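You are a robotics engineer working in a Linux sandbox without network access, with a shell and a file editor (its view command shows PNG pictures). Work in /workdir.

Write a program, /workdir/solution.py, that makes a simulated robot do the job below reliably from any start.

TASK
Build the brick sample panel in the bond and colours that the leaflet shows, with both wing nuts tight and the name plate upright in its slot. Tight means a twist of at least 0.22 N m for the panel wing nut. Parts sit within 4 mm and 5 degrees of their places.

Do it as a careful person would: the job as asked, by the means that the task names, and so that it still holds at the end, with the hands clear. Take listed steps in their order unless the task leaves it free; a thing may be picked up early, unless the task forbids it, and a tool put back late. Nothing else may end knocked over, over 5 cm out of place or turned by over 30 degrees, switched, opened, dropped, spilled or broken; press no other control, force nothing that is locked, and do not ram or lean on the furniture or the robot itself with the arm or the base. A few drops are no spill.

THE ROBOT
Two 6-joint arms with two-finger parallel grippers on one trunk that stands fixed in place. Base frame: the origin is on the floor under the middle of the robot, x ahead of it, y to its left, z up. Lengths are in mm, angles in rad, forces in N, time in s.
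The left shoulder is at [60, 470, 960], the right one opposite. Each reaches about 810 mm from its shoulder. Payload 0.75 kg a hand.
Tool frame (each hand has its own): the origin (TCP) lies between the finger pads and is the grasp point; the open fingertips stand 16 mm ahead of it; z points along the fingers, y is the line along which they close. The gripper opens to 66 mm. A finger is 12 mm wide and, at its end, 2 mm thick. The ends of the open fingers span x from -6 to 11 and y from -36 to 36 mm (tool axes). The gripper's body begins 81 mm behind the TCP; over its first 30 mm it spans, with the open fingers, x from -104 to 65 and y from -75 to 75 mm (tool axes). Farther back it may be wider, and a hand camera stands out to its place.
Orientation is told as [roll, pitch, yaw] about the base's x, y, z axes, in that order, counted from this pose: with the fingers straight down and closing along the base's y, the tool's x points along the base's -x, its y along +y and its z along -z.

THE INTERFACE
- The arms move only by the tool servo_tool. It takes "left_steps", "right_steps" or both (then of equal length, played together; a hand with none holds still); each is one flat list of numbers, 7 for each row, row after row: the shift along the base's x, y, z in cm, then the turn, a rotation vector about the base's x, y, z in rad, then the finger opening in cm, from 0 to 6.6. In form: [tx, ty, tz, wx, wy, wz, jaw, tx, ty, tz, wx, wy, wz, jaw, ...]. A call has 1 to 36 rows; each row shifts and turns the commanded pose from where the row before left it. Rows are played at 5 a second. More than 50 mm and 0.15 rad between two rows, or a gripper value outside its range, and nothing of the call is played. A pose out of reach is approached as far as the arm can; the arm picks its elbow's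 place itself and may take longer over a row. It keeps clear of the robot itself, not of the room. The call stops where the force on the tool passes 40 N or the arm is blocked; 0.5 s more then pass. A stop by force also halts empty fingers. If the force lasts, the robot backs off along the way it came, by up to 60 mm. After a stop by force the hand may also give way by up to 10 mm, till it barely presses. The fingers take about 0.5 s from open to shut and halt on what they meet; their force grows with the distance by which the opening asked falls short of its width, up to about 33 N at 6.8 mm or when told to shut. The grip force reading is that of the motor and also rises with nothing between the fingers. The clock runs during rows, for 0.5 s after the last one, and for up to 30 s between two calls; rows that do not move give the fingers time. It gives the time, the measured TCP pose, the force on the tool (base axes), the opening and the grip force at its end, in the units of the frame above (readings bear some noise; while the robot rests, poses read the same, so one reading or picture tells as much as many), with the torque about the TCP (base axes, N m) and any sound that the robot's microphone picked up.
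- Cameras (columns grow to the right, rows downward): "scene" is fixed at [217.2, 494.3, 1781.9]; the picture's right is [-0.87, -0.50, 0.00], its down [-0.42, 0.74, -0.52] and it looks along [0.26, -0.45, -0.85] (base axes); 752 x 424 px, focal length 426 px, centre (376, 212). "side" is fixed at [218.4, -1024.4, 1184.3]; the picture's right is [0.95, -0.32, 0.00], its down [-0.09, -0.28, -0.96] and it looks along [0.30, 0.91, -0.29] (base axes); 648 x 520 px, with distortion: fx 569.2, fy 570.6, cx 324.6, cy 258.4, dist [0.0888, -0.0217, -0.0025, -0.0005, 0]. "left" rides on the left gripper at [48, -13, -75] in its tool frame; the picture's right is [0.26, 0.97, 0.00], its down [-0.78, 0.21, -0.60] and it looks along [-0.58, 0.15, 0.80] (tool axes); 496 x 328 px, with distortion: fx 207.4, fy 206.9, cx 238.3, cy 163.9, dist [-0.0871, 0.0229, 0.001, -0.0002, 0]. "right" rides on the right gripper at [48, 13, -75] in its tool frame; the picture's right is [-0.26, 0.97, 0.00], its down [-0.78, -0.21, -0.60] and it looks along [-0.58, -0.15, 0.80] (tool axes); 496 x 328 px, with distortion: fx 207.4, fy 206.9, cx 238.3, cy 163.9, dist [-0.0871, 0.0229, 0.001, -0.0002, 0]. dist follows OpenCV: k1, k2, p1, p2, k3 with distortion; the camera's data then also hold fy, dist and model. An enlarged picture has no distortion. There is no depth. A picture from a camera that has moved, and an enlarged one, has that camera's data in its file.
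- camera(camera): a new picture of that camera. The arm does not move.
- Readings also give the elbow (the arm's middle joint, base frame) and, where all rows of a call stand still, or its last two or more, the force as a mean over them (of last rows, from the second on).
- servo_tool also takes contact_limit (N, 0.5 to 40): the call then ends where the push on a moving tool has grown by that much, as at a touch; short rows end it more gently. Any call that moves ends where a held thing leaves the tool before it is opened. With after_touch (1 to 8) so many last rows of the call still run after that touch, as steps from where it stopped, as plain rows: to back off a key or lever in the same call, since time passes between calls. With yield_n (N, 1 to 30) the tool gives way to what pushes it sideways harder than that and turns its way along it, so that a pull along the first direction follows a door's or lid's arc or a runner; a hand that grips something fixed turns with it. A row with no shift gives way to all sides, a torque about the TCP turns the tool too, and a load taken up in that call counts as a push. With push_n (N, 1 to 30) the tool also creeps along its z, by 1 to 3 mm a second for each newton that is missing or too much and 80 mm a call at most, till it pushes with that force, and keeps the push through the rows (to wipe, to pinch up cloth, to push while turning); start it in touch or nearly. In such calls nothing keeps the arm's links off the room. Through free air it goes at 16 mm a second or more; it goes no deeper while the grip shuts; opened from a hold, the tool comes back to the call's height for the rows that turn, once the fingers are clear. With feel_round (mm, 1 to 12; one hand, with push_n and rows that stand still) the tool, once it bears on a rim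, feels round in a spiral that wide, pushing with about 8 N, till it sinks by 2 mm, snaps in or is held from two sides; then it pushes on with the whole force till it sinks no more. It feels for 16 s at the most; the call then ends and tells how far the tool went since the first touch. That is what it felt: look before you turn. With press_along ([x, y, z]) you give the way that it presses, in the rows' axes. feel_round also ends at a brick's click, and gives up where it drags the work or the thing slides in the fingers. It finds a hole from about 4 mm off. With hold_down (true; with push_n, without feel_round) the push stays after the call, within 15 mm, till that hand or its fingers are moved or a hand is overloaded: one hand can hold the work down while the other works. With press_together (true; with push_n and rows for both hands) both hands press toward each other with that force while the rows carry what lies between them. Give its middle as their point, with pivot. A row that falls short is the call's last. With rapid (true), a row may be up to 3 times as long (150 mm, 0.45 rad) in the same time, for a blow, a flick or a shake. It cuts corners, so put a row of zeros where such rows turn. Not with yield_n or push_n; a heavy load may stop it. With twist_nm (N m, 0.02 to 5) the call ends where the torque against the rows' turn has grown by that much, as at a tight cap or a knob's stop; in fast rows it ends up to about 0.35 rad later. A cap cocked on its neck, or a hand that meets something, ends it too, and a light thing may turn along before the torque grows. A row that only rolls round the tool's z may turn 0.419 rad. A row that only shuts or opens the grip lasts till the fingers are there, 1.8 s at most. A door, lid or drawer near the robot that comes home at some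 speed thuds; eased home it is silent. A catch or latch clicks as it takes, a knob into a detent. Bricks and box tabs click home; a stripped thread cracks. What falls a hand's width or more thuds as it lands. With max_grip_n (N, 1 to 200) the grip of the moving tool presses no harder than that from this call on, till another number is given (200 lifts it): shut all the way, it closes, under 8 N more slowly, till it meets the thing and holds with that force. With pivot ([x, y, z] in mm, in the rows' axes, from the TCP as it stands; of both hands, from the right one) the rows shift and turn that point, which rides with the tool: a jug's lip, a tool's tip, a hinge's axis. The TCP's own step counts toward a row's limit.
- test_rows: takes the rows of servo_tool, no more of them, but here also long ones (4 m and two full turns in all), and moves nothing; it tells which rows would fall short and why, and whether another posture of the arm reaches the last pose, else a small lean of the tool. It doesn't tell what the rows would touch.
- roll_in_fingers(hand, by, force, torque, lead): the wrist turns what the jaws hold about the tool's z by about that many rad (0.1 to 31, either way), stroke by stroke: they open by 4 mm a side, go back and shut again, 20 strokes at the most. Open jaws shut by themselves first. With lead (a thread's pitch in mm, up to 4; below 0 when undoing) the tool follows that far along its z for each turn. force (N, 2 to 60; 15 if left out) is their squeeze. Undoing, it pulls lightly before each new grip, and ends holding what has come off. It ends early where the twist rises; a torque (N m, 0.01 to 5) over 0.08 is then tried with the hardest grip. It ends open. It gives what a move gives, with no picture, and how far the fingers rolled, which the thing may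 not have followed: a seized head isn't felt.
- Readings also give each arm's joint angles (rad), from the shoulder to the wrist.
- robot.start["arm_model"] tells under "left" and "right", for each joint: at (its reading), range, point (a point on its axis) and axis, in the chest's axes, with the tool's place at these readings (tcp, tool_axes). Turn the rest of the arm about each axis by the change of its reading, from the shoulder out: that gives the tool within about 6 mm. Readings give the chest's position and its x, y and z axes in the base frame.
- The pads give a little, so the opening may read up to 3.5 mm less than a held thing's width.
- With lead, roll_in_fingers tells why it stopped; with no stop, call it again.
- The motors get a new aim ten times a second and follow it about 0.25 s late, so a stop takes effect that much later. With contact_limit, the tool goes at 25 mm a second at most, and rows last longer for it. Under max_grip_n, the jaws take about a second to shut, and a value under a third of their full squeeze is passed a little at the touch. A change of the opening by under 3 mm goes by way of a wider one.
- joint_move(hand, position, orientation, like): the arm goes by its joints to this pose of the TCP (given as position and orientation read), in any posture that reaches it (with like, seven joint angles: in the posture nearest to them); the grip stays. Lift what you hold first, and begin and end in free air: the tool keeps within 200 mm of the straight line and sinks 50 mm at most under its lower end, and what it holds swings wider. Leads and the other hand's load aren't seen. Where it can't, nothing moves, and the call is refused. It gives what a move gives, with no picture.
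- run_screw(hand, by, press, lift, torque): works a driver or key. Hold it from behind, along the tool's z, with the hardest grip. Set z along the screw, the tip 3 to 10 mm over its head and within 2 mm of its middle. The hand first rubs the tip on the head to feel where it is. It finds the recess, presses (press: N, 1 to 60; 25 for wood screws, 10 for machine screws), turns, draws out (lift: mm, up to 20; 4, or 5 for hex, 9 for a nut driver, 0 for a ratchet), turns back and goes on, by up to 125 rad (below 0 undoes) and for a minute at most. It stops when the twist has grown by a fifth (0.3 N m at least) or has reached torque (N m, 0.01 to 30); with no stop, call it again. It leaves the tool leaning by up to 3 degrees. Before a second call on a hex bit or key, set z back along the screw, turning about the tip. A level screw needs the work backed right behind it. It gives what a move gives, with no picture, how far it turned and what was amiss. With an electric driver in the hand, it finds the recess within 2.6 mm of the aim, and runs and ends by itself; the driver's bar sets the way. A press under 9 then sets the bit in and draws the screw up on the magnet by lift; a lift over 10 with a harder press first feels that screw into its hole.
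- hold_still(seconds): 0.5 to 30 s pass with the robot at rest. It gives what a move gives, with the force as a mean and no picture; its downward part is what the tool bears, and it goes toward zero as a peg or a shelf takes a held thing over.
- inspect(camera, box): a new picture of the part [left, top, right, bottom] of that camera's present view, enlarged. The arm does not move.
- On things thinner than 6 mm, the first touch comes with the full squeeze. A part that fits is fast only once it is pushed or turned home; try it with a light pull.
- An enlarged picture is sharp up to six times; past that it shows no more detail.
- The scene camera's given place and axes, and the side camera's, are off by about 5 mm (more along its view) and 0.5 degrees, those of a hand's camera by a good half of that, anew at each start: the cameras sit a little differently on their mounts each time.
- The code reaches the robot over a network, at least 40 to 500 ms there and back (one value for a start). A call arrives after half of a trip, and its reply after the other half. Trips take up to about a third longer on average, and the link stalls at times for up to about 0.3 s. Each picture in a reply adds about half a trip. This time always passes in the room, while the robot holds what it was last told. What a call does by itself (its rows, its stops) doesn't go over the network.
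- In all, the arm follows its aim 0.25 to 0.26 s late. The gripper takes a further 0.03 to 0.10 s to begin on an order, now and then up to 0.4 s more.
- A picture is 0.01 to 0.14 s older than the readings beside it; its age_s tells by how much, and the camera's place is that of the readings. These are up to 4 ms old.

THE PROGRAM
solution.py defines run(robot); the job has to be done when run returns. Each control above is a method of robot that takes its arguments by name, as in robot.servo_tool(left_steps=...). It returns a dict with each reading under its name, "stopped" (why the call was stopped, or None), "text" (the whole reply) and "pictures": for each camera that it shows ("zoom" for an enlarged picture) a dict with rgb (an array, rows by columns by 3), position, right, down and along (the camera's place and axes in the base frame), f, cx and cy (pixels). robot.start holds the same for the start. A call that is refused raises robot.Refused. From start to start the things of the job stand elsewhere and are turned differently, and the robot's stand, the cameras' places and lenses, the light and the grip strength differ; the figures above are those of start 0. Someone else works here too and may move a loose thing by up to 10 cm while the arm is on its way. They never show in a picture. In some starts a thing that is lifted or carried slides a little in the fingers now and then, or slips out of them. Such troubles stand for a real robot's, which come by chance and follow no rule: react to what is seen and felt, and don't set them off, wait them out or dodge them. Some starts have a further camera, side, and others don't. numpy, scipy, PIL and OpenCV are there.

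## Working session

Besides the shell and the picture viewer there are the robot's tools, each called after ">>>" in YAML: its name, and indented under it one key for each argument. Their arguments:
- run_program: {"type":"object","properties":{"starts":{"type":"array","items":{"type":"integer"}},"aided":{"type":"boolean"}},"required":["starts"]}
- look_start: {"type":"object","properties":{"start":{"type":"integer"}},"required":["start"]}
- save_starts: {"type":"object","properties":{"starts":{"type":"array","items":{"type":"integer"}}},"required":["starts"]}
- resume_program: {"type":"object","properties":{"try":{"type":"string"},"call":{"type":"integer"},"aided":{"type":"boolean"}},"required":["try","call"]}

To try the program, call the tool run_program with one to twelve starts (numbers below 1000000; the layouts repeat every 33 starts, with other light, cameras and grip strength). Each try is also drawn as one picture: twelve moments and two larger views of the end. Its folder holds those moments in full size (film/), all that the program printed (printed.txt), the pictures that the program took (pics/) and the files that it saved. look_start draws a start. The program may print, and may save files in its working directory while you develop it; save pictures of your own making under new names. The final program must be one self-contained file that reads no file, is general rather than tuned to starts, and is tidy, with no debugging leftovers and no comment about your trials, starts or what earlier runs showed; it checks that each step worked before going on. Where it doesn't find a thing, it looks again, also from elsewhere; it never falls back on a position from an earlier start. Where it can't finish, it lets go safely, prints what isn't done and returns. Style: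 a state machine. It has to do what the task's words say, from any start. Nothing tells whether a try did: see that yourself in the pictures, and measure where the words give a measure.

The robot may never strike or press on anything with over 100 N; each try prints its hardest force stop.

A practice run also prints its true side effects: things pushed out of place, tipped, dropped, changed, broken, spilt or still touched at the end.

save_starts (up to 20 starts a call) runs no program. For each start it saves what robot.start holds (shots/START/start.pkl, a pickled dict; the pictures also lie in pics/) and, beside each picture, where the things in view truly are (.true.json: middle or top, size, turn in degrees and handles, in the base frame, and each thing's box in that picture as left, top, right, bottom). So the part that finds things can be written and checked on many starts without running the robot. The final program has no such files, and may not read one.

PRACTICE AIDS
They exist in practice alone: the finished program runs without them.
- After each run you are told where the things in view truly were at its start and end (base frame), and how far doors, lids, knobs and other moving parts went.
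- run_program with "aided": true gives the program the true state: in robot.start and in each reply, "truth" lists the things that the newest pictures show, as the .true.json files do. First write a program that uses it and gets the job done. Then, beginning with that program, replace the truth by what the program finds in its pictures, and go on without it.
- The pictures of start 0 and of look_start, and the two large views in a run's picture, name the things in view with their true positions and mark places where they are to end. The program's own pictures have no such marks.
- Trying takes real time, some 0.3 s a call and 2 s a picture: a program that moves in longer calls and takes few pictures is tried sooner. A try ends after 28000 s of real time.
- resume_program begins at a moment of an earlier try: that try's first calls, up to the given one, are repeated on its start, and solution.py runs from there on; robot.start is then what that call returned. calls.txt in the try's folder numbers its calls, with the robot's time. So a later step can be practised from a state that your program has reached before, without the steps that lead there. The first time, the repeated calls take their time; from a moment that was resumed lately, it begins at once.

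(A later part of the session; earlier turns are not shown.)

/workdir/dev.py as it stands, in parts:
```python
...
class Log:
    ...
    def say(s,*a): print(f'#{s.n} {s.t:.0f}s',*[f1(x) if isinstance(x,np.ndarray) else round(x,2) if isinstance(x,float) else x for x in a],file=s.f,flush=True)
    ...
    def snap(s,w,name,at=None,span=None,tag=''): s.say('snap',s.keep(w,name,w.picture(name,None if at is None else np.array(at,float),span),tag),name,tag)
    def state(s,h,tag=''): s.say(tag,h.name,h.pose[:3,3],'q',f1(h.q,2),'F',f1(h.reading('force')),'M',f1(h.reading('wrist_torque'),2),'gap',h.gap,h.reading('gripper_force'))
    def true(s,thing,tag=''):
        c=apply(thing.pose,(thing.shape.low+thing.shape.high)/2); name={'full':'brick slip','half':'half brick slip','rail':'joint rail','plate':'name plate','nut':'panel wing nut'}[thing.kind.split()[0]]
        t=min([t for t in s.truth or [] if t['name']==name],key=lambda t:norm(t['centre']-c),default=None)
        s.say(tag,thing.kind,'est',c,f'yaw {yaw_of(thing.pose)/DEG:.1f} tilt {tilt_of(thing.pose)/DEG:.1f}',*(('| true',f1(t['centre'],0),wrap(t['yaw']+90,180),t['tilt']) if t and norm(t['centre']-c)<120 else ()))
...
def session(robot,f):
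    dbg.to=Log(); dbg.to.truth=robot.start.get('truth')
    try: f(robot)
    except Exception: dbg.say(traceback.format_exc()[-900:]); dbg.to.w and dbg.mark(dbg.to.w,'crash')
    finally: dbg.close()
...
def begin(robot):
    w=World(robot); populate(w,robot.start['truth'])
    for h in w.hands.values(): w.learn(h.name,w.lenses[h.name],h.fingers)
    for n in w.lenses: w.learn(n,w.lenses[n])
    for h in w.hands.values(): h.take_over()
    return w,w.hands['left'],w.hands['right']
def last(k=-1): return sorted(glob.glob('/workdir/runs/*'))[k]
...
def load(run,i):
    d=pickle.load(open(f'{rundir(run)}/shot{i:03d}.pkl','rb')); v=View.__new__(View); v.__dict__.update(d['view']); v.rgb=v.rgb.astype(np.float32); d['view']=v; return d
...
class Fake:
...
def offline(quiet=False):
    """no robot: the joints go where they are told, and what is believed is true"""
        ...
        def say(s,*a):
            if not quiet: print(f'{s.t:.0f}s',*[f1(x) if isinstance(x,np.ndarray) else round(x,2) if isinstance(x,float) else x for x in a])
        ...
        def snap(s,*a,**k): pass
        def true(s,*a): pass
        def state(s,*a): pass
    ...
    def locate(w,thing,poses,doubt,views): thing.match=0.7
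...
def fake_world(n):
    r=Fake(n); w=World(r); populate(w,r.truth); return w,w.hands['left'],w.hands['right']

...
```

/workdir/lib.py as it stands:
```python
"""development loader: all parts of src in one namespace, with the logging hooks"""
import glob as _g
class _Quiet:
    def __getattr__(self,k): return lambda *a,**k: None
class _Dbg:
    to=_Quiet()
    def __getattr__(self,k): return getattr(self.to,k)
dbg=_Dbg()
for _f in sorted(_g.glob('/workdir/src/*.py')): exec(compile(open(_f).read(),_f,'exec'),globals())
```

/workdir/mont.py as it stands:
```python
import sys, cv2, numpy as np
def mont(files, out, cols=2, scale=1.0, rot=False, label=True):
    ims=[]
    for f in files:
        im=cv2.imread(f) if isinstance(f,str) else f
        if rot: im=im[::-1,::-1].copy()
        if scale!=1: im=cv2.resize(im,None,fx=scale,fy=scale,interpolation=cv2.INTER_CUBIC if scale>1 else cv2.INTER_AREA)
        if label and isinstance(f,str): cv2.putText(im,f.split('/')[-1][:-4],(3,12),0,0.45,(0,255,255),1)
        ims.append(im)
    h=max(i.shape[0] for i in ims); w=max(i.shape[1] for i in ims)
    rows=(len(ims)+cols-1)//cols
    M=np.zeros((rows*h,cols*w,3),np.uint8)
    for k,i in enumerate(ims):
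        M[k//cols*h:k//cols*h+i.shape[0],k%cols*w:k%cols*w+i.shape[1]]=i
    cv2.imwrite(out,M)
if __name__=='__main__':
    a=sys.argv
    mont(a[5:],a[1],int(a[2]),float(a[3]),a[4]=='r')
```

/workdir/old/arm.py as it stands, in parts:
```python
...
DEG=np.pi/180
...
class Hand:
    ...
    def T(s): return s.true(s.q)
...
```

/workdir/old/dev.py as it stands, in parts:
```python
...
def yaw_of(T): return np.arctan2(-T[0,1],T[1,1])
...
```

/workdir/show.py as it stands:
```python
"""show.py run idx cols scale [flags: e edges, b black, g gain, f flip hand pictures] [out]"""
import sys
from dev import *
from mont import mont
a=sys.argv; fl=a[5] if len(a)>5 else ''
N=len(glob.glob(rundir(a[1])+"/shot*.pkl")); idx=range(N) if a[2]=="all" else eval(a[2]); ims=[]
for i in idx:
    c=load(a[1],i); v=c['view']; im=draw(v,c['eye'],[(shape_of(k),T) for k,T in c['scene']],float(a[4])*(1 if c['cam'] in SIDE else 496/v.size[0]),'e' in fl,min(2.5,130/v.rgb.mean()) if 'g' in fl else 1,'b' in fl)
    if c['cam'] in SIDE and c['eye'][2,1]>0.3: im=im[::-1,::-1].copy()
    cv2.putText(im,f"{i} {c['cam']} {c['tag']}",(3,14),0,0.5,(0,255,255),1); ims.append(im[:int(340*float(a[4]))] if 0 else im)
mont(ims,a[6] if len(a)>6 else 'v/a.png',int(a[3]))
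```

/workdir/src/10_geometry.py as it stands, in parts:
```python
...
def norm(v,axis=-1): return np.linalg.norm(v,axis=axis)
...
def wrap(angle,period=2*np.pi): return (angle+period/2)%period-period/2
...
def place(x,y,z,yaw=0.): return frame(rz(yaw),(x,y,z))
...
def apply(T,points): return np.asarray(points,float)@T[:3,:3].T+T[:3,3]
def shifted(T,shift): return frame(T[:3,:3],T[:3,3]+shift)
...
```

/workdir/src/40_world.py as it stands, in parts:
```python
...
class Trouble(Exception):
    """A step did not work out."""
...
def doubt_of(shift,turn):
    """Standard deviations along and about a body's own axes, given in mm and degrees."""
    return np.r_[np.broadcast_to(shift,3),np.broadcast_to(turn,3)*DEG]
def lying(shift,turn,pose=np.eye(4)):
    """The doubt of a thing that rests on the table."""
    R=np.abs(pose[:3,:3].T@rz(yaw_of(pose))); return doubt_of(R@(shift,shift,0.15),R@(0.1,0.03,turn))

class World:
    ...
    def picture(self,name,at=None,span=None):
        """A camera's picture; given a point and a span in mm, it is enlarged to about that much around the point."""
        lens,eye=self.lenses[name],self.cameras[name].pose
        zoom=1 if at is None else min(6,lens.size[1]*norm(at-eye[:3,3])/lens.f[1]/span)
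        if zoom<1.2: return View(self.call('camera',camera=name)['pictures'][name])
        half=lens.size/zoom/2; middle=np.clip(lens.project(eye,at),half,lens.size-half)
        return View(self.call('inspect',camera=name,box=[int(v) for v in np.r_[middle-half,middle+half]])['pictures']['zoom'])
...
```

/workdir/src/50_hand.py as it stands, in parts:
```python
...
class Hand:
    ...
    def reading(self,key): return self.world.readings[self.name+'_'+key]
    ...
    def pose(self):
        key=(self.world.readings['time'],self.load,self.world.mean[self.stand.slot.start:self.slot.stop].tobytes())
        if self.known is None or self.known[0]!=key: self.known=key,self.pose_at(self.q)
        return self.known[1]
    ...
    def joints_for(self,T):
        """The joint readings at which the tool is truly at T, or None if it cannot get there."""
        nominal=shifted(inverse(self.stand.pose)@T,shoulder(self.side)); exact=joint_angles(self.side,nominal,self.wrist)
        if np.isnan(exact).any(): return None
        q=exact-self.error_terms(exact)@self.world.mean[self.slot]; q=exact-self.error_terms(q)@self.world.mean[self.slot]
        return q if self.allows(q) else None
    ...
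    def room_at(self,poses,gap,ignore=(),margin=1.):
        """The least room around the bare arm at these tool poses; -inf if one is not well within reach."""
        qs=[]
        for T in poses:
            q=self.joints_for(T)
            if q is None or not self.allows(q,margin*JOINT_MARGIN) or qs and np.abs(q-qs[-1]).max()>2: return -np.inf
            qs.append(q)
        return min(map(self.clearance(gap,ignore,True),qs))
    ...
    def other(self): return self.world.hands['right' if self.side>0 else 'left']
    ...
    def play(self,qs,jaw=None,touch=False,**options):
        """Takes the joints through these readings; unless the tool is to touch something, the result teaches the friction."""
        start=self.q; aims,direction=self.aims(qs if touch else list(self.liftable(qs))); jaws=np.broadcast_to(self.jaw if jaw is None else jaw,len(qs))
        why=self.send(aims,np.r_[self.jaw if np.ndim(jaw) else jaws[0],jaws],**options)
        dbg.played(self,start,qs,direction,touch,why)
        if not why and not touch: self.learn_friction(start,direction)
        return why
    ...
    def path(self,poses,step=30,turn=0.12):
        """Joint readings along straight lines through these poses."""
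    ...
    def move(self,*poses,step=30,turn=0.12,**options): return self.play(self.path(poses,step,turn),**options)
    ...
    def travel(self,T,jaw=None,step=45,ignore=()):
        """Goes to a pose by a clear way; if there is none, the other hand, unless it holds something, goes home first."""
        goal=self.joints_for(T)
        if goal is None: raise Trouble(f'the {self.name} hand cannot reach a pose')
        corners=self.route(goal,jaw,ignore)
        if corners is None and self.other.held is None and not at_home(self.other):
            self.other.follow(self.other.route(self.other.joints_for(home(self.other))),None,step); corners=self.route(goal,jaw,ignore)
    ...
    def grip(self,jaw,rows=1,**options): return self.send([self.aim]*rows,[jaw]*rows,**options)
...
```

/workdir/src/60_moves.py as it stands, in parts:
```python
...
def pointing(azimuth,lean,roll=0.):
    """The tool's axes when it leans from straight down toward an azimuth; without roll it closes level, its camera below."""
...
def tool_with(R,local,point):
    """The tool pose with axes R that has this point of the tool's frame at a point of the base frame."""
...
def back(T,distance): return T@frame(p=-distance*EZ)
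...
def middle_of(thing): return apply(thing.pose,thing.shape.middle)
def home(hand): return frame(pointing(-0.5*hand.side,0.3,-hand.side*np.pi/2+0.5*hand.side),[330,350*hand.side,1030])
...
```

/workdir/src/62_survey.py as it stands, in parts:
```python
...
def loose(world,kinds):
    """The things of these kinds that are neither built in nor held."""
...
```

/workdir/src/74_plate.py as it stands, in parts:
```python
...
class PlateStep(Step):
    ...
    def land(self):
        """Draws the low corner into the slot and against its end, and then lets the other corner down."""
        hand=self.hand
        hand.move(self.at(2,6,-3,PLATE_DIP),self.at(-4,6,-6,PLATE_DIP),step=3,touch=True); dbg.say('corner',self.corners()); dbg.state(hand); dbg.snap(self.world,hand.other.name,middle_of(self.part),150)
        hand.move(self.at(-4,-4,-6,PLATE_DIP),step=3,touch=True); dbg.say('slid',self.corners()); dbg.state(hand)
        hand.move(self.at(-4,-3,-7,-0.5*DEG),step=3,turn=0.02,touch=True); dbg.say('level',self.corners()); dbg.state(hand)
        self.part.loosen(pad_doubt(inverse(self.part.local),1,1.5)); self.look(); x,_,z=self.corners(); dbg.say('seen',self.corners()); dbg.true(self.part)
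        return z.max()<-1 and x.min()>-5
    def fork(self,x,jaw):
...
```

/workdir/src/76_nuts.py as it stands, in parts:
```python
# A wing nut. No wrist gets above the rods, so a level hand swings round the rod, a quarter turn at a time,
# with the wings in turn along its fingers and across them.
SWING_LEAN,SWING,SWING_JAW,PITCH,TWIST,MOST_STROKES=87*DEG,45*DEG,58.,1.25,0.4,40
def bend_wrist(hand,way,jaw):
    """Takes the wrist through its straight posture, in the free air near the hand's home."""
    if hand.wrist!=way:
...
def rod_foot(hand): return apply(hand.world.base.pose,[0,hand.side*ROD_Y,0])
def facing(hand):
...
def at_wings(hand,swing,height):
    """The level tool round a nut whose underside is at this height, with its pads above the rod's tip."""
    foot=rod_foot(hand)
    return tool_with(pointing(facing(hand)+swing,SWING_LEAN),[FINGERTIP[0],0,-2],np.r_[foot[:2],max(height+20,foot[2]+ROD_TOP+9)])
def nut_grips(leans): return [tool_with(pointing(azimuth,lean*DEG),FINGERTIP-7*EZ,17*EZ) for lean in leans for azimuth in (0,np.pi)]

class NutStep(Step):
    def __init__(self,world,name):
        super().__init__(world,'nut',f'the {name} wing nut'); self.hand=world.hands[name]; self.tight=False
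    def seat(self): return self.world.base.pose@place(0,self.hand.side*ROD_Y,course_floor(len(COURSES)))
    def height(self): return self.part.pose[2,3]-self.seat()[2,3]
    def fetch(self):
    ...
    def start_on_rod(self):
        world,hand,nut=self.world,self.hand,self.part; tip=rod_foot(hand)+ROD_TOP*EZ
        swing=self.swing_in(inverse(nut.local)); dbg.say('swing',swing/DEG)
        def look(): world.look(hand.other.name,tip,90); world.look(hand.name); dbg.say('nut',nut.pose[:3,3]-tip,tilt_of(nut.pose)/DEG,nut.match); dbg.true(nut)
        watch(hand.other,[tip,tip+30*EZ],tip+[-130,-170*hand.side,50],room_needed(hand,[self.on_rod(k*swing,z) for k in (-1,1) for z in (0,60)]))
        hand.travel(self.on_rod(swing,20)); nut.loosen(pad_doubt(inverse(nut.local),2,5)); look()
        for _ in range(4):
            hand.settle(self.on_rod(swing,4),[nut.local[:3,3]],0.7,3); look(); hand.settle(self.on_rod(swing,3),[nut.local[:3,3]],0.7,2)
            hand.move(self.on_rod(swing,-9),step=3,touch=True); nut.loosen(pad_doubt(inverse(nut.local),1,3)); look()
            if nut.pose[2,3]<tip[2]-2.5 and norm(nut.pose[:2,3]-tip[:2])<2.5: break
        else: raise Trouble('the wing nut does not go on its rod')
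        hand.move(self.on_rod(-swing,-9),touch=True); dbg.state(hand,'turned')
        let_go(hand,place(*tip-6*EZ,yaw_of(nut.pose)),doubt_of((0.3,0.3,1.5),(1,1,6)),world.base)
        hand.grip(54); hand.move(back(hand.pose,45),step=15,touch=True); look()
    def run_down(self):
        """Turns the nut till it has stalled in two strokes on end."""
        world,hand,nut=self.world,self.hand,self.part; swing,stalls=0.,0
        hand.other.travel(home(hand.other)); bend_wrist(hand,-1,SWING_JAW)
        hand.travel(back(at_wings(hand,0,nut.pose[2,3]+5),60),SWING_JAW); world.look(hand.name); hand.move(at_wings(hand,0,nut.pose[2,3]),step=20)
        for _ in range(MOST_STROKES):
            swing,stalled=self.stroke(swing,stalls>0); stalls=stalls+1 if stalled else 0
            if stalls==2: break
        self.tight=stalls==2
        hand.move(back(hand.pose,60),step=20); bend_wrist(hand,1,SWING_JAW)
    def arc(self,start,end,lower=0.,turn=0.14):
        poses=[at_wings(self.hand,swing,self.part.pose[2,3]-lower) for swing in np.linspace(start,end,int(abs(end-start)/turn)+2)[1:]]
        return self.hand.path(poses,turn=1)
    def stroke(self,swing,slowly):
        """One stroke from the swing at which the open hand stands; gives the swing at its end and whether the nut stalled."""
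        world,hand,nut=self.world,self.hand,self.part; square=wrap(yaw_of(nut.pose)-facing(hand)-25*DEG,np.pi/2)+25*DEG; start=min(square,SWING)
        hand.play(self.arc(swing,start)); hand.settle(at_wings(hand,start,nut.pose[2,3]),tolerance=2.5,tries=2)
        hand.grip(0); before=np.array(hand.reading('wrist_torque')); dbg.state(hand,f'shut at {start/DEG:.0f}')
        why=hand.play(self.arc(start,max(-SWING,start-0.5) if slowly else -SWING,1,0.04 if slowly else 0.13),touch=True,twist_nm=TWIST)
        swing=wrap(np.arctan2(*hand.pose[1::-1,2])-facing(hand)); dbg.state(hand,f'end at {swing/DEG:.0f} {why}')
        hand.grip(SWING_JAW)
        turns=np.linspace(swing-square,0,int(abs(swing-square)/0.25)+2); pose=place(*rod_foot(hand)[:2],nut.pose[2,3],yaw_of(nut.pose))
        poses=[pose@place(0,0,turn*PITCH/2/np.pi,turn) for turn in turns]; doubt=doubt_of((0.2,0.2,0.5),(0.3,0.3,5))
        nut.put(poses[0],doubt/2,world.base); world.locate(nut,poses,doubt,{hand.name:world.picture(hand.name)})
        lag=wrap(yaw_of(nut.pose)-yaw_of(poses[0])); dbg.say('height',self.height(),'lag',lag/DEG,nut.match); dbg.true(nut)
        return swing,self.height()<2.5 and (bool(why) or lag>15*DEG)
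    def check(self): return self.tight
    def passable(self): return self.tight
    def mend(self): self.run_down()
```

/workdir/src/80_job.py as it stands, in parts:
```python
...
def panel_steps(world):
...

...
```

```bash
cd /workdir; python3 - <<'E'
import re
p='src/74_plate.py'; s=open(p).read()
s=s.replace("return z.max()<-1 and x.min()>-5","return z.max()<0.3 and x.min()>-5")
open(p,'w').write(s)
p='src/76_nuts.py'; s=open(p).read()
s=s.replace('''# A wing nut. No wrist gets above the rods, so a level hand swings round the rod, a quarter turn at a time,
# with the wings in turn along its fingers and across them.
SWING_LEAN,SWING,SWING_JAW,PITCH,TWIST,MOST_STROKES=87*DEG,45*DEG,58.,1.25,0.4,40''','''# A wing nut. No wrist gets above the rods, so a fingertip that circles round the rod spins the nut down. A level
# hand then swings round the rod to tighten it, with the wings along its fingers or across them.
PITCH,CIRCLE_RADIUS=1.25,14.
SWING_LEAN,SWING,SWING_JAW,TWIST,MOST_STROKES=87*DEG,45*DEG,58.,0.4,16''')
s=s.replace("max(height+20,foot[2]+ROD_TOP+9)])","""max(height+22,foot[2]+ROD_TOP+9.5)])
def beside_hub(hand,lean,angle,height):
    \"\"\"The shut tool with its lowest corner at an angle round a nut whose underside is at this height.\"\"\"
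    point=rod_foot(hand)*[1,1,0]+CIRCLE_RADIUS*rz(angle)[:,0]+2*rz(facing(hand))[:,0]
    return tool_with(pointing(facing(hand),lean),[TIP_X1,0,TIP_Z],point+(height+13)*EZ)""")
s=s.replace("tip[2]-2.5 and norm","tip[2]-1.5 and norm")
a=s.index("    def run_down(self):"); b=s.index("    def arc(self")
s=s[:a]+'''    def run_down(self):
        for _ in range(7):
            if self.height()<1.5 and self.stalled: break
            self.spin()
        self.tighten()
    def spin(self):
        """Drives a wing before the circling fingertip for three turns, or till the nut stalls."""
        hand,nut=self.hand,self.part; top,lowest=nut.pose[2,3],self.seat()[2,3]
        start=facing(hand)+np.pi+wrap(yaw_of(nut.pose)-facing(hand),np.pi); angles=np.arange(8)*np.pi/4
        lean=next((lean for lean in np.arange(40,69,4)*DEG if hand.room_at([beside_hub(hand,lean,a,top+z) for a in angles for z in (-4,18)],0,[nut])>2),None)
        if lean is None: raise Trouble('no finger reaches round the wing nut')
        def at(turn,lift=0): return beside_hub(hand,lean,start-turn,max(top-turn*PITCH/2/np.pi,lowest)+lift)
        if hand.jaw or norm(hand.pose[:3,3]-at(0)[:3,3])>45: hand.travel(at(0,18),0)
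        hand.move(at(0,18),at(0),step=10,touch=True); dbg.say('lean',lean/DEG,'start',start/DEG)
        for turn in np.arange(6)*np.pi:
            poses=[at(turn+part) for part in np.linspace(0,np.pi,9)[1:]]
            hand.move(*poses,touch=True); self.stalled=norm((hand.pose-poses[-1])[:2,3])>7
            dbg.say('lag',(hand.pose-poses[-1])[:3,3],hand.reading('force')); dbg.snap(self.world,hand.other.name,middle_of(nut),90)
            if self.stalled: break
        here=hand.pose; hand.move(shifted(here,EZ),shifted(here,20*EZ),step=10,touch=True)
        self.find_nut(max(top-(turn+np.pi)*PITCH/2/np.pi,lowest),np.arange(12)*15*DEG+start-turn+60*DEG,(hand.other,hand))
    def find_nut(self,height,yaws,hands):
        world,nut=self.world,self.part; poses=[place(*rod_foot(self.hand)[:2],height,yaw) for yaw in yaws]; doubt=doubt_of((0.2,0.2,1),(0.3,0.3,5))
        nut.put(poses[0],doubt/2,world.base); world.locate(nut,poses,doubt,{hand.name:world.picture(hand.name,middle_of(nut),90) for hand in hands})
        dbg.say('height',self.height(),nut.match); dbg.true(nut)
    def tighten(self):
        """Turns the nut till it has stalled in two strokes on end."""
        world,hand,nut=self.world,self.hand,self.part; swing,stalls=0.,0
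        hand.other.travel(home(hand.other)); bend_wrist(hand,-1,SWING_JAW)
        hand.travel(back(at_wings(hand,0,nut.pose[2,3]+5),60),SWING_JAW); world.look(hand.name); hand.move(at_wings(hand,0,nut.pose[2,3]),step=20)
        for _ in range(MOST_STROKES):
            swing,stalled=self.stroke(swing,stalls>0); stalls=stalls+1 if stalled else 0
            if stalls==2: break
        self.tight=stalls==2
        hand.move(back(hand.pose,60),step=20); bend_wrist(hand,1,SWING_JAW)
'''+s[b:]
s=s.replace("self.tight=False","self.stalled=self.tight=False")
a=s.index("        turns=np.linspace(swing-square"); b=s.index("    def check(self)")
s=s[:a]+'''        yaws=yaw_of(nut.pose)+np.linspace(swing-square,0,int(abs(swing-square)/0.25)+2)
        self.find_nut(max(nut.pose[2,3]+(swing-square)*PITCH/2/np.pi,self.seat()[2,3]),yaws,[hand])
        lag=wrap(yaw_of(nut.pose)-yaws[0]); dbg.say('lag',lag/DEG)
        return swing,self.height()<2.5 and (bool(why) or lag>15*DEG)
'''+s[b:]
s=s.replace("hand.grip(0); before=np.array(hand.reading('wrist_torque')); ","hand.grip(0); ")
open(p,'w').write(s)
E
cat > t9.py <<'E'
from dev import *
import sys
def panel(w):
    for st in panel_steps(w):
        t=loose(w,[st.kind])[0]; t.put(st.seat(),doubt_of(0.3,0.1),w.base)
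for n in map(int,sys.argv[1:]):
    offline(); w,L,R=fake_world(n); panel(w); print('=====',n)
    w.add('nut',place(672,292,740,0.6) if n%2 else place(530,450,740,-0.6),lying(1,1))
    try:
        for name in ('right','left'):
            st=NutStep(w,name); st.fetch(); st.start_on_rod(); h=st.hand
            st.spin(); st.spin(); st.spin()
    except Trouble: print(traceback.format_exc()[-900:])
E
OMP_NUM_THREADS=1 python3 t9.py 0 3 16 2>&1 | grep -E "=====|lean|Trouble|swing|height|Error|line"
```

```text
===== 0
9s swing 30.0
32s lean 40.0 start 168.29
47s height 4.25 0.7
49s lean 40.0 start 228.29
64s height 0.5 0.7
  File "/workdir/t9.py", line 12, in <module>
  File "/workdir/src/76_nuts.py", line 69, in spin
    if lean is None: raise Trouble('no finger reaches round the wing nut')
lib.Trouble: no finger reaches round the wing nut
===== 3
9s swing 30.0
32s lean 40.0 start 174.19
47s height 4.25 0.7
49s lean 40.0 start 234.19
64s height 0.5 0.7
  File "/workdir/t9.py", line 12, in <module>
  File "/workdir/src/76_nuts.py", line 69, in spin
    if lean is None: raise Trouble('no finger reaches round the wing nut')
lib.Trouble: no finger reaches round the wing nut
===== 16
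22s swing 30.0
43s lean 40.0 start 169.8
58s height 4.25 0.7
60s lean 40.0 start 229.8
75s height 0.5 0.7
  File "/workdir/t9.py", line 12, in <module>
  File "/workdir/src/76_nuts.py", line 69, in spin
    if lean is None: raise Trouble('no finger reaches round the wing nut')
lib.Trouble: no finger reaches round the wing nut
```

```bash
cd /workdir; sed -i 's/for z in (-4,18)\],0,\[nut\])>2)/for z in (-4,18)],0,[nut,self.world.base])>2)/' src/76_nuts.py
OMP_NUM_THREADS=1 python3 t9.py 0 3 16 2>&1 | grep -E "=====|lean|Trouble|swing|height|Error|line"
cat > solution.py <<'E'
import sys; sys.path.insert(0,'/workdir')
from dev import *
def run(robot): session(robot,test)
def test(robot):
    w,L,R=begin(robot)
    st=NutStep(w,'right'); st.fetch(); st.start_on_rod()
    for _ in range(3): st.spin()
E
```

```text
===== 0
9s swing 30.0
32s lean 40.0 start 168.29
47s height 4.25 0.7
49s lean 40.0 start 228.29
64s height 0.5 0.7
66s lean 40.0 start 108.29
81s height 0.0 0.7
92s swing 15.0
109s lean 52.0 start 137.2
124s height 4.25 0.7
126s lean 52.0 start 197.2
141s height 0.5 0.7
143s lean 52.0 start 77.2
158s height 0.0 0.7
===== 3
9s swing 30.0
32s lean 40.0 start 174.19
47s height 4.25 0.7
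49s lean 40.0 start 234.19
64s height 0.5 0.7
65s lean 40.0 start 114.19
81s height 0.0 0.7
c/76_nuts.py", line 32, in fetch
  File "/workdir/src/65_handling.py", line 119, in fetch
  File "/workdir/src/65_handling.py", line 68, in pick
  File "/workdir/src/65_handling.py", line 27, in shut_on
    if not 0.85*width-2<hand.gap<(width+20*np.sin(skew))/np.cos(skew)+2.5: raise Trouble(f'the {thing.kind} is not between the fingers')
lib.Trouble: the nut is not between the fingers
===== 16
22s swing 30.0
43s lean 40.0 start 169.8
58s height 4.25 0.7
60s lean 40.0 start 229.8
75s height 0.5 0.7
76s lean 40.0 start 109.8
92s height 0.0 0.7
101s swing 30.0
121s lean 40.0 start 120.13
136s height 4.25 0.7
137s lean 40.0 start 180.13
152s height 0.5 0.7
154s lean 40.0 start 60.13
169s height 0.0 0.7
```

```bash
cd /workdir; cat > solution.py <<'E'
import sys; sys.path.insert(0,'/workdir')
from dev import *
def run(robot): session(robot,test)
def test(robot):
    w,L,R=begin(robot); w.add('nut',place(619,384,740),lying(3,3))
    st=NutStep(w,'left'); st.fetch(); st.start_on_rod()
    for _ in range(3): st.spin()
E
```

```text
(no output)
```

>>> run_program:
  starts: [34]
  aided: true

```text
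start 34: the program ran to its end; ended at 97 s after 66 calls; force stops 0; side effects: none; picture: runs/047_start34/film.png
truly, at the start (base frame, mm): brick slip middle [394.0, 313.0, 768.0], turned -88.0 degrees; brick slip middle [469.0, -415.0, 768.0], turned -84.0 degrees; joint rail middle [386.0, -41.0, 746.0], turned -88.0 degrees; half brick slip middle [584.0, 260.0, 768.0], turned -79.0 degrees; brick slip middle [399.0, -427.0, 768.0], turned -78.0 degrees; half brick slip middle [657.0, 253.0, 768.0], turned -97.0 degrees; joint rail middle [448.0, -20.0, 746.0], turned -88.0 degrees; brick slip middle [524.0, 291.0, 768.0], turned -90.0 degrees; brick slip middle [527.0, -464.0, 768.0], turned -88.0 degrees; joint rail middle [513.0, -68.0, 746.0], turned -93.0 degrees; half brick slip middle [580.0, -348.0, 768.0], turned -96.0 degrees; brick slip middle [480.0, 347.0, 768.0], turned -89.0 degrees; half brick slip middle [645.0, -385.0, 768.0], turned -97.0 degrees; joint rail middle [583.0, -47.0, 746.0], turned -90.0 degrees; name plate middle [690.0, 275.0, 768.0], turned -90.0 degrees; panel wing nut middle [644.0, -506.0, 751.0], turned -119.0 degrees
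truly, at the end (base frame, mm): brick slip middle [394.0, 313.0, 768.0], turned -88.0 degrees; brick slip middle [469.0, -415.0, 768.0], turned -84.0 degrees; joint rail middle [386.0, -41.0, 746.0], turned -88.0 degrees; half brick slip middle [584.0, 260.0, 768.0], turned -79.0 degrees; brick slip middle [399.0, -427.0, 768.0], turned -78.0 degrees; half brick slip middle [657.0, 253.0, 768.0], turned -97.0 degrees; joint rail middle [448.0, -20.0, 746.0], turned -88.0 degrees; brick slip middle [524.0, 291.0, 768.0], turned -90.0 degrees; brick slip middle [527.0, -464.0, 768.0], turned -88.0 degrees; joint rail middle [513.0, -68.0, 746.0], turned -93.0 degrees; half brick slip middle [580.0, -348.0, 768.0], turned -96.0 degrees; brick slip middle [480.0, 347.0, 768.0], turned -89.0 degrees; half brick slip middle [645.0, -385.0, 768.0], turned -97.0 degrees; joint rail middle [583.0, -47.0, 746.0], turned -90.0 degrees; name plate middle [690.0, 275.0, 768.0], turned -90.0 degrees; panel wing nut middle [644.0, -506.0, 751.0], turned -119.0 degrees
```

```bash
cd /workdir; ./lg " look |TEXT|snap" | tail -56
```

```text
/workdir/runs/047_start34
#2 4s pick nut left [619.0 384.0 740.0] z [0.3 0.0 -1.0] skew 0.0
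#4 8s RELOCATED 1 [1.7 4.3 -2.1 -3.7 -0.8]
#4 8s located nut [4.9]
#4 8s confirm 0.49 yellow
#4 8s seen nut est [618.4 380.0 751.5] yaw -0.1 tilt 0.0
#7 12s miss [0.6 -0.6 -1.4]
#8 14s shut left [622.2 378.7 766.6] q [0.13 0.83 1.29 0.05 0.78 0.19] F [-3.9 1.0 1.2] M [0.02 -0.04 -0.01] gap 39.2 27.6
#12 20s to put nut est [487.4 81.3 777.2] yaw -0.2 tilt 0.7
#17 27s put nut est [488.7 77.9 751.5] yaw -0.6 tilt 0.0
#17 27s pick nut left [488.7 77.9 740.0] z [0.7 0.0 -0.7] skew 0.0
#19 31s located nut [6.2]
#19 31s confirm 0.62 yellow
#19 31s seen nut est [488.1 78.0 751.5] yaw -0.6 tilt 0.0
#22 35s miss [0.0 0.5 0.3]
#23 37s shut left [484.4 78.0 765.3] q [0.91 0.85 1.50 -1.20 0.68 1.97] F [-0.9 2.2 2.7] M [0.08 -0.06 0.13] gap 38.9 27.8
#24 39s swing 10.0
#28 46s nut [-0.2 -1.1 21.2] 0.48 0.38
#28 46s  nut est [669.7 147.2 1052.1] yaw -17.7 tilt 0.5
#33 51s nut [0.4 0.7 9.8] 0.38 0.37
#33 51s  nut est [670.3 149.1 1040.7] yaw -17.4 tilt 0.4
#38 57s nut [-0.1 0.2 -2.0] 0.87 0.38
#38 57s  nut est [669.7 148.7 1028.8] yaw -17.0 tilt 0.9
#39 60s turned left [667.1 150.2 1037.7] q [0.39 0.72 0.77 0.33 0.85 -0.32] F [-11.4 4.6 -2.4] M [-0.02 -0.16 0.08] gap 38.9 27.4
#43 63s nut [0.1 0.3 -6.4] 0.34 0.41
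#43 63s  nut est [670.0 148.7 1024.5] yaw -38.8 tilt 0.3
#45 68s lean 52.0 start 141.2
#46 70s lag [0.8 0.0 1.3] [-6.9, 4.1, -2.3]
#48 74s lag [0.5 -0.9 1.0] [8.4, -4.8, 1.2]
#50 77s lag [4.9 9.6 1.3] [-8.3, 4.9, -1.1]
#54 79s RELOCATED 3 [-3.7 0.2 2.5 7.3 3.2 -6.7 -7.9 -6.8 -7.6 -6.3 -5.8 -4.5]
#54 79s located nut [3.4 4.1]
#54 79s height 7.2 0.41
#54 79s  nut est [670.1 148.6 1024.1] yaw -109.5 tilt 0.1
#55 83s lean 52.0 start 70.55
#56 85s lag [8.7 14.5 1.5] [10.4, -2.3, 1.4]
#60 87s RELOCATED 7 [-5.4 -3.8 -6.5 -4.6 -4.9 -2.3 -1.3 6.5 5.1 -3.1 -7.0 -5.1]
#60 87s located nut [3.5 3.8]
#60 87s height 7.46 0.38
#60 87s  nut est [670.2 148.6 1024.4] yaw -116.5 tilt 0.1
#61 91s lean 52.0 start 63.5
#62 94s lag [4.8 7.6 2.6] [8.4, -2.7, 1.1]
#66 96s RELOCATED 8 [-3.6 -2.3 -3.5 -3.2 -5.3 -0.7 -1.7 1.9 12.1 3.8 -2.0 -6.3]
#66 96s located nut [3.4 3.6]
#66 96s height 7.08 0.36
#66 96s  nut est [670.1 148.6 1024.0] yaw -115.7 tilt 0.1
```

```bash
cd /workdir; ./lg "^$" | grep -E "snap|look" | tail -16 | cut -c1-100; python3 show.py - "range(N-13,N)" 5 0.62
```

```text
#33 51s look 16 left q0.45 n95 x0.8 hand[0.2 0.4 0.1][0.0 -0.0 0.0] nut[0.3 0.4 0.0][-0.1 -0.1 0.1] 
#37 57s look 17 right q0.51 n67 x0.6 hand[-0.1 -0.2 0.3][-0.0 0.0 0.0] nut[-0.0 0.1 -0.7][-0.1 0.1 0
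#38 57s look 18 left q0.41 n89 x1.3 hand[-0.5 -0.8 -0.3][0.0 0.1 -0.1] nut[-0.5 -0.8 0.0][-0.2 -0.1 
#42 63s look 19 right q0.60 n124 x1.8 hand[-0.2 -0.3 0.1][-0.0 0.1 -0.0]
#43 63s look 20 left q0.41 n146 x1.3 hand[0.0 0.1 -0.0][0.1 -0.0 -0.0]
#47 70s snap 21 right 
#49 74s snap 22 right 
#51 77s snap 23 right 
#54 79s look 24 right q0.43 n163 x2.3 hand[0.2 -0.5 -0.6][-0.0 0.1 -0.0]
#54 79s look 25 left q0.40 n116 x1.6 hand[-0.0 0.0 0.3][0.1 -0.1 -0.1]
#57 85s snap 26 right 
#60 87s look 27 right q0.43 n151 x1.9 hand[0.0 -0.2 -0.1][-0.0 0.0 0.0]
#60 87s look 28 left q0.41 n112 x1.7 hand[-0.2 -0.2 0.0][0.0 0.0 -0.0]
#63 94s snap 29 right 
#66 96s look 30 right q0.42 n150 x1.8 hand[-0.1 -0.0 0.7][0.0 -0.0 0.0]
#66 96s look 31 left q0.39 n83 x1.3 hand[-0.1 -0.1 0.0][0.0 -0.0 -0.0]
```

View /workdir/v/a.png

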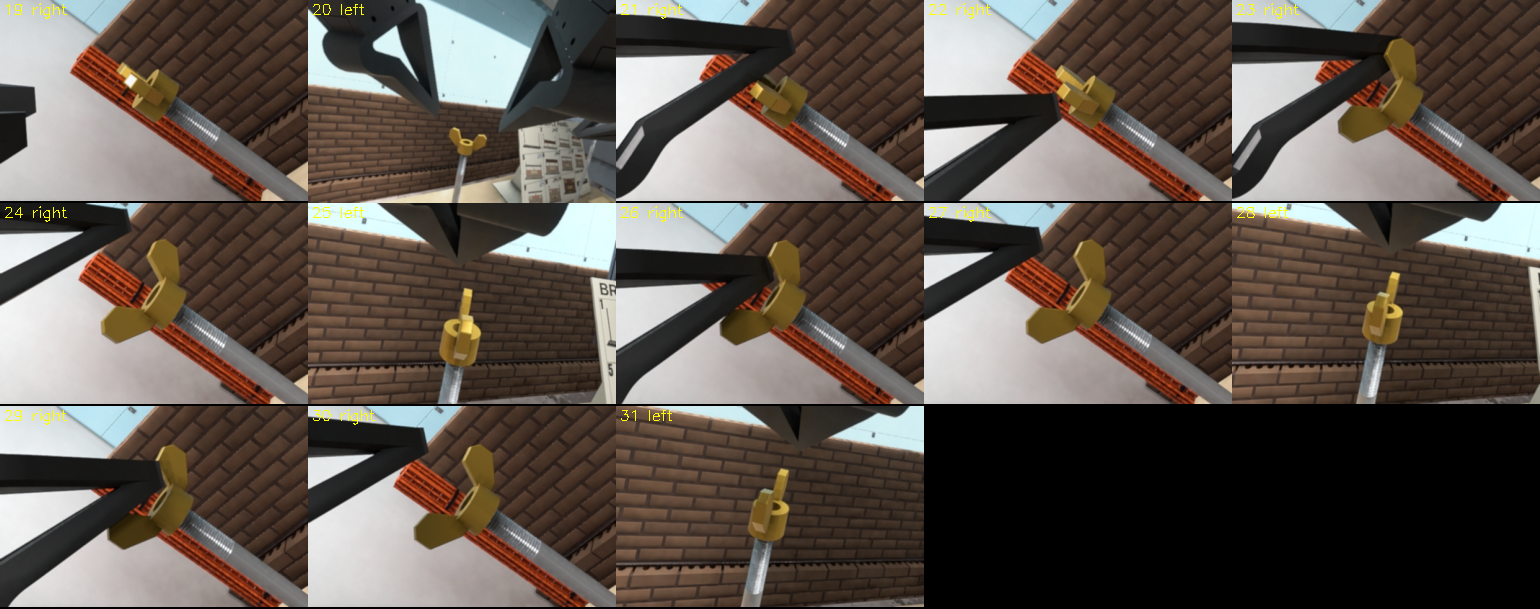

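```bash
cd /workdir; python3 show.py - "[21,22,23,26,29,24]" 3 1.05 e; python3 - <<'E'
from dev import *
for i in (19,21,22,23,26,29):
    d=load('-',i); print(i,'eye',d['eye'][:3,3],[ (k,T[:3,3].round(1)) for k,T in d['scene'] if k=='nut'][0], [apply(T,[9,0,16]).round(1) for k,T in d['scene'] if k=='finger +'][0])
import pickle
for r in pickle.load(open(last()+'/rec.pkl','rb'))[-14:]: print(r['n'],r['d'],(r['q']-r['goal']).round(3),r['F'],r['M'])
E
```

```text
19 eye [ 542.92  -26.79 1071.51] ('nut', array([ 644., -506.,  740.])) [ 662.4  188.5 1052.2]
21 eye [ 542.79  -26.86 1070.7 ] ('nut', array([ 644., -506.,  740.])) [ 683.6  138.7 1026.7]
22 eye [ 542.79  -26.86 1070.7 ] ('nut', array([ 644., -506.,  740.])) [ 661.5  155.3 1025.8]
23 eye [ 542.93  -26.76 1070.81] ('nut', array([ 644., -506.,  740.])) [ 687.7  148.3 1025.4]
26 eye [ 543.17  -27.14 1070.5 ] ('nut', array([ 644., -506.,  740.])) [ 676.2  148.8 1026.5]
29 eye [ 543.42  -27.12 1069.09] ('nut', array([ 644., -506.,  740.])) [ 670.7  142.5 1027.9]
6 [-1.  1. -1.  1.  1. -1.] [ 0.   -0.01  0.01 -0.   -0.01  0.  ] [-11.4, 4.6, -2.4] [-0.02, -0.16, 0.08]
3 [-1. -1.  1.  1. -1. -1.] [ 0.   -0.    0.01 -0.   -0.01 -0.  ] [8.3, -2.7, 1.4] [0.12, 0.1, -0.03]
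3 [ 1.  1.  1. -1. -1.  1.] [-0.    0.    0.    0.    0.01 -0.  ] [-2.0, 1.8, -0.1] [0.02, 0.17, -0.02]
3 [ 0.5 -1.   1.  -1.  -1.   1. ] [-0.   -0.    0.   -0.01 -0.01  0.  ] [7.2, -3.2, -0.2] [-0.01, 0.06, -0.03]
8 [ 1.  1. -1. -1.  1.  1.] [ 0.    0.   -0.01 -0.01  0.01  0.  ] [-6.9, 4.1, -2.3] [-0.06, -0.06, 0.02]
8 [-1. -1.  1.  1. -1. -1.] [ 0.    0.   -0.   -0.01 -0.01  0.01] [8.4, -4.8, 1.2] [0.09, 0.12, -0.01]
8 [ 1.  1. -1. -1.  1.  1.] [-0.01  0.   -0.01 -0.    0.01  0.  ] [-8.3, 4.9, -1.1] [-0.03, 0.01, 0.0]
3 [ 0.5   1.   -1.   -0.24  1.    0.5 ] [ 0.   -0.    0.   -0.01 -0.    0.01] [-8.9, 3.7, -2.1] [-0.03, -0.16, 0.05]
4 [-1. -1.  1.  1. -1. -1.] [ 0. -0.  0.  0. -0. -0.] [8.3, -3.7, 1.0] [0.11, 0.11, 0.02]
8 [ 1. -1.  1. -1. -1.  1.] [-0.02 -0.    0.   -0.   -0.01 -0.  ] [10.4, -2.3, 1.4] [0.02, 0.12, -0.02]
3 [ 0.5  1.  -1.   1.   1.  -1. ] [ 0.   -0.    0.   -0.01 -0.01  0.01] [-6.4, 3.5, -2.1] [-0.02, -0.13, 0.05]
4 [-1. -1.  1.  1. -1. -1.] [-0.   -0.    0.   -0.   -0.01 -0.  ] [8.2, -3.7, 1.3] [0.0, 0.12, -0.03]
8 [ 1. -1.  1. -1. -1.  1.] [-0.01 -0.01  0.01 -0.   -0.02 -0.  ] [8.4, -2.7, 1.1] [0.01, 0.15, -0.01]
3 [ 0.5  1.  -1.   1.   1.  -1. ] [ 0.    0.   -0.01 -0.01 -0.    0.01] [-7.4, 3.8, -2.1] [-0.1, -0.1, 0.03]
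```

View /workdir/v/a.png

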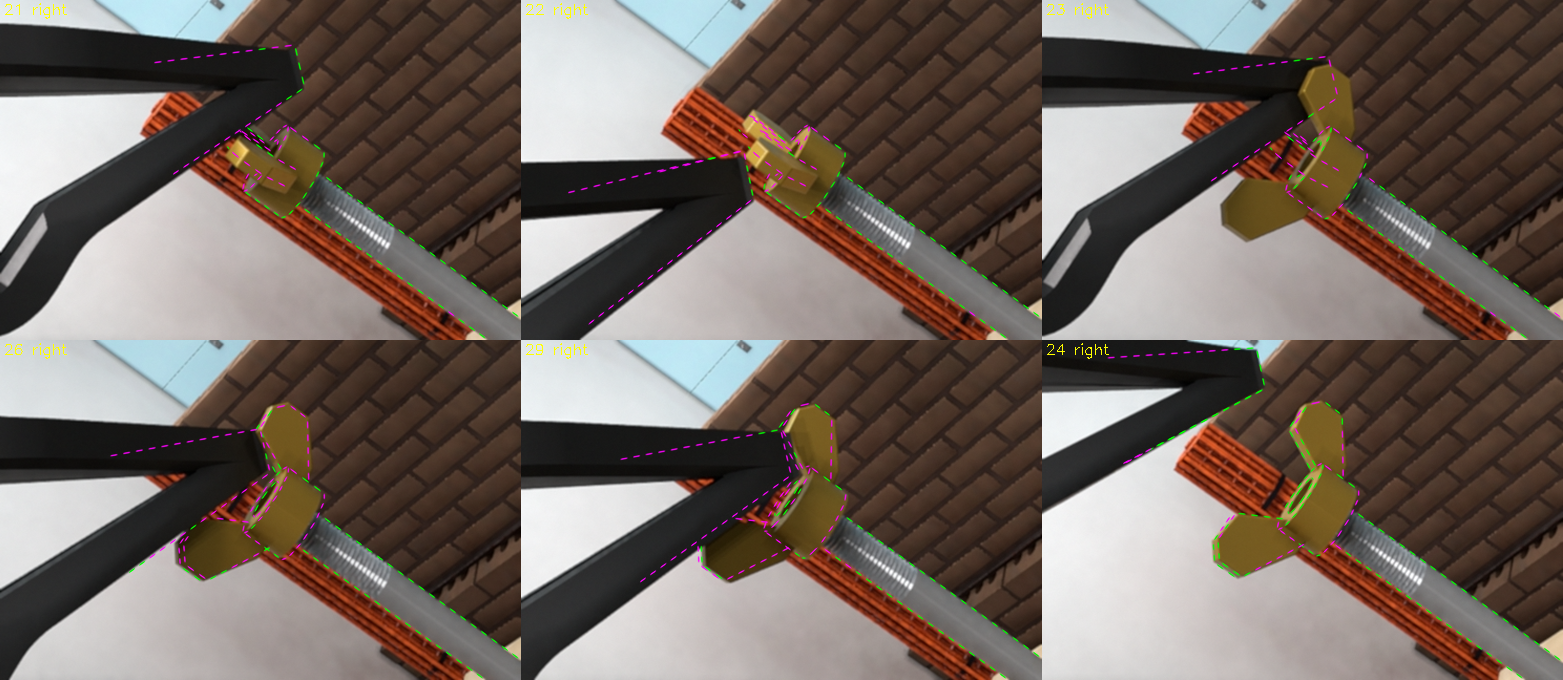

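```bash
cd /workdir; python3 - <<'E'
p='src/76_nuts.py'; s=open(p).read()
s=s.replace('''# A wing nut. No wrist gets above the rods, so a fingertip that circles round the rod spins the nut down. A level
# hand then swings round the rod to tighten it, with the wings along its fingers or across them.
PITCH,CIRCLE_RADIUS=1.25,14.
SWING_LEAN,SWING,SWING_JAW,TWIST,MOST_STROKES=87*DEG,45*DEG,58.,0.4,16''','''# A wing nut. No wrist gets above the rods, so a level hand swings round the rod, a quarter turn at a time,
# with the wings in turn along its fingers and across them.
SWING_LEAN,SWING,SWING_JAW,PITCH,TWIST,MOST_STROKES=87*DEG,45*DEG,58.,1.25,0.4,45''')
a=s.index("def beside_hub"); b=s.index("def nut_grips"); s=s[:a]+s[b:]
s=s.replace("self.stalled=self.tight=False","self.tight=False")
a=s.index("    def run_down(self):"); b=s.index("    def check(self)")
s=s[:a]+'''    def run_down(self):
        """Turns the nut till it has stalled on the rail in two strokes on end."""
        world,hand,nut=self.world,self.hand,self.part; stalls=0
        hand.other.travel(home(hand.other)); bend_wrist(hand,-1,SWING_JAW)
        hand.travel(back(at_wings(hand,0,nut.pose[2,3]+5),60),SWING_JAW); self.find_nut(); hand.move(at_wings(hand,0,nut.pose[2,3]),step=20)
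        for number in range(MOST_STROKES):
            stalled=self.stroke(stalls>0); hand.play([hand.q]*2+self.arc(min(self.square(),SWING)),SWING_JAW)
            if stalled or self.height()<2 or number%4==0: stalled=self.find_nut()>20*DEG or stalled
            stalls=stalls+1 if stalled and self.height()<2.5 else 0
            if stalls==2: break
        self.tight=stalls==2
        hand.move(back(hand.pose,60),step=20); bend_wrist(hand,1,SWING_JAW)
    def swing(self): return wrap(np.arctan2(*self.hand.pose[1::-1,2])-facing(self.hand))
    def square(self):
        """The swing at which the pads lie square to the wings."""
        return wrap(yaw_of(self.part.pose)-facing(self.hand)-25*DEG,np.pi/2)+25*DEG
    def arc(self,end,turn=0.135):
        hand=self.hand; swings=np.linspace(self.swing(),end,int(abs(end-self.swing())/turn)+2)[1:]
        qs=[hand.joints_for(at_wings(hand,swing,self.part.pose[2,3])) for swing in swings]
        if any(q is None for q in qs): raise Trouble(f'the {hand.name} hand cannot swing round the rod')
        return qs
    def stroke(self,slowly):
        """Shuts the fingers on the nut and turns it; tells whether its twist stopped the hand."""
        hand,nut,square=self.hand,self.part,self.square(); start=min(square,SWING)
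        if abs(self.swing()-start)>5*DEG: hand.play(self.arc(start))
        dbg.say('start',self.swing()/DEG,square/DEG,(hand.pose-at_wings(hand,start,nut.pose[2,3]))[:3,3],f1(hand.reading('wrist_torque'),2))
        arc=self.arc(max(-SWING,start-0.5),0.04) if slowly else self.arc(-SWING)
        why=hand.play([hand.q]*2+arc+arc[-1:],0,touch=True,twist_nm=TWIST); turn=self.swing()-square; dbg.state(hand,f'end at {self.swing()/DEG:.0f} {why}')
        nut.put(nut.pose@place(0,0,turn*PITCH/2/np.pi,turn),doubt_of((0.2,0.2,0.5),(0.3,0.3,5)),self.world.base)
        return bool(why)
    def find_nut(self):
        """Looks at the nut on its rod; gives the angle by which it is not where the hand has turned it."""
        world,hand,nut=self.world,self.hand,self.part; yaw=yaw_of(nut.pose); doubt=doubt_of((0.2,0.2,0.8),(0.3,0.3,5))
        poses=[place(*rod_foot(hand)[:2],max(nut.pose[2,3],self.seat()[2,3]),yaw+turn) for turn in np.arange(0,180,15)*DEG]
        nut.put(poses[0],doubt/2,world.base); world.locate(nut,poses,doubt,{hand.name:world.picture(hand.name)})
        dbg.say('height',self.height(),'lag',wrap(yaw_of(nut.pose)-yaw,np.pi)/DEG,nut.match); dbg.true(nut)
        return abs(wrap(yaw_of(nut.pose)-yaw,np.pi))
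'''+s[b:]
s=s.replace(",f1(hand.reading('wrist_torque'),2))",",np.array(hand.reading('wrist_torque'))*100)")
open(p,'w').write(s)
E
sed -i 's/st.spin(); st.spin(); st.spin()/lib.MOST_STROKES=3; st.run_down()/' t9.py
OMP_NUM_THREADS=1 python3 t9.py 0 3 16 2>&1 | grep -E "=====|lean|Trouble|swing|height|Error|line|start|skew|pick" | cut -c1-150
```

```text
===== 0
0s pick nut right [590.0 -514.0 740.0] z [0.7 0.0 -0.7] skew 0.0
9s swing 30.0
41s height 8.0 lag 0.0 0.7
44s start 45.0 60.0 [0.0 0.0 0.0] [1.0 2.0 0.0]
51s height 7.64 lag 0.0 0.7
51s start 45.0 45.0 [0.0 0.0 0.0] [1.0 2.0 0.0]
58s start 45.0 45.0 [-0.0 -0.0 0.0] [1.0 2.0 0.0]
72s pick nut left [530.0 450.0 740.0] z [0.7 0.0 -0.7] skew 0.0
82s swing 15.0
107s height 8.0 lag 0.0 0.7
110s start -15.0 -15.0 [-0.0 -0.0 0.0] [1.0 1.0 -1.0]
115s height 7.9 lag 0.0 0.7
115s start 45.0 45.0 [-0.0 0.0 0.0] [1.0 1.0 -1.0]
122s start 45.0 45.0 [0.0 0.0 0.0] [1.0 1.0 -1.0]
===== 3
0s pick nut right [575.0 -474.0 740.0] z [0.7 0.0 -0.7] skew 0.0
9s swing 30.0
41s height 8.0 lag 0.0 0.7
44s start 45.0 60.0 [-0.0 0.0 0.0] [2.0 3.0 -2.0]
51s height 7.64 lag 0.0 0.7
51s start 45.0 45.0 [0.0 0.0 -0.0] [2.0 3.0 -2.0]
58s start 45.0 45.0 [0.0 0.0 0.0] [2.0 3.0 -2.0]
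73s skew [-24.4 8.2 26.7 -13.3] 1 -0.34
73s pick nut left [672.0 292.0 740.0] z [0.3 -0.3 -0.9] skew 28.0
c/76_nuts.py", line 27, in fetch
  File "/workdir/src/65_handling.py", line 119, in fetch
    giver,thing,grip=way_to_bring(hand.world,things,any_grips); pick(giver,thing,grip)
  File "/workdir/src/65_handling.py", line 68, in pick
  File "/workdir/src/65_handling.py", line 27, in shut_on
    if not 0.85*width-2<hand.gap<(width+20*np.sin(skew))/np.cos(skew)+2.5: raise Trouble(f'the {thing.kind} is not between the fingers')
lib.Trouble: the nut is not between the fingers
===== 16
0s pick nut right [559.0 -457.0 740.0] z [0.3 0.0 -1.0] skew 0.0
15s pick nut right [395.0 0.0 740.0] z [0.7 0.0 -0.7] skew 0.0
22s swing 30.0
50s height 8.0 lag 0.0 0.7
53s start 45.0 60.0 [0.0 0.0 0.0] [-2.0 4.0 0.0]
60s height 7.64 lag 0.0 0.7
60s start 45.0 45.0 [0.0 -0.0 0.0] [-2.0 4.0 0.0]
67s start 45.0 45.0 [0.0 0.0 0.0] [-2.0 4.0 0.0]
81s pick nut left [530.0 450.0 740.0] z [0.7 0.0 -0.7] skew 0.0
91s swing 30.0
117s height 8.0 lag 0.0 0.7
121s start 45.0 60.0 [0.0 -0.0 0.0] [-3.0 -1.0 -3.0]
128s height 7.64 lag 0.0 0.7
128s start 45.0 45.0 [0.0 -0.0 0.0] [-3.0 -1.0 -3.0]
135s start 45.0 45.0 [0.0 -0.0 -0.0] [-3.0 -1.0 -3.0]
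```

```bash
cd /workdir; cat > solution.py <<'E'
import sys; sys.path.insert(0,'/workdir')
from dev import *
def run(robot): session(robot,test)
def test(robot): Job(robot).run()
E
cp solution.py sol_full.py
```

```text
(no output)
```

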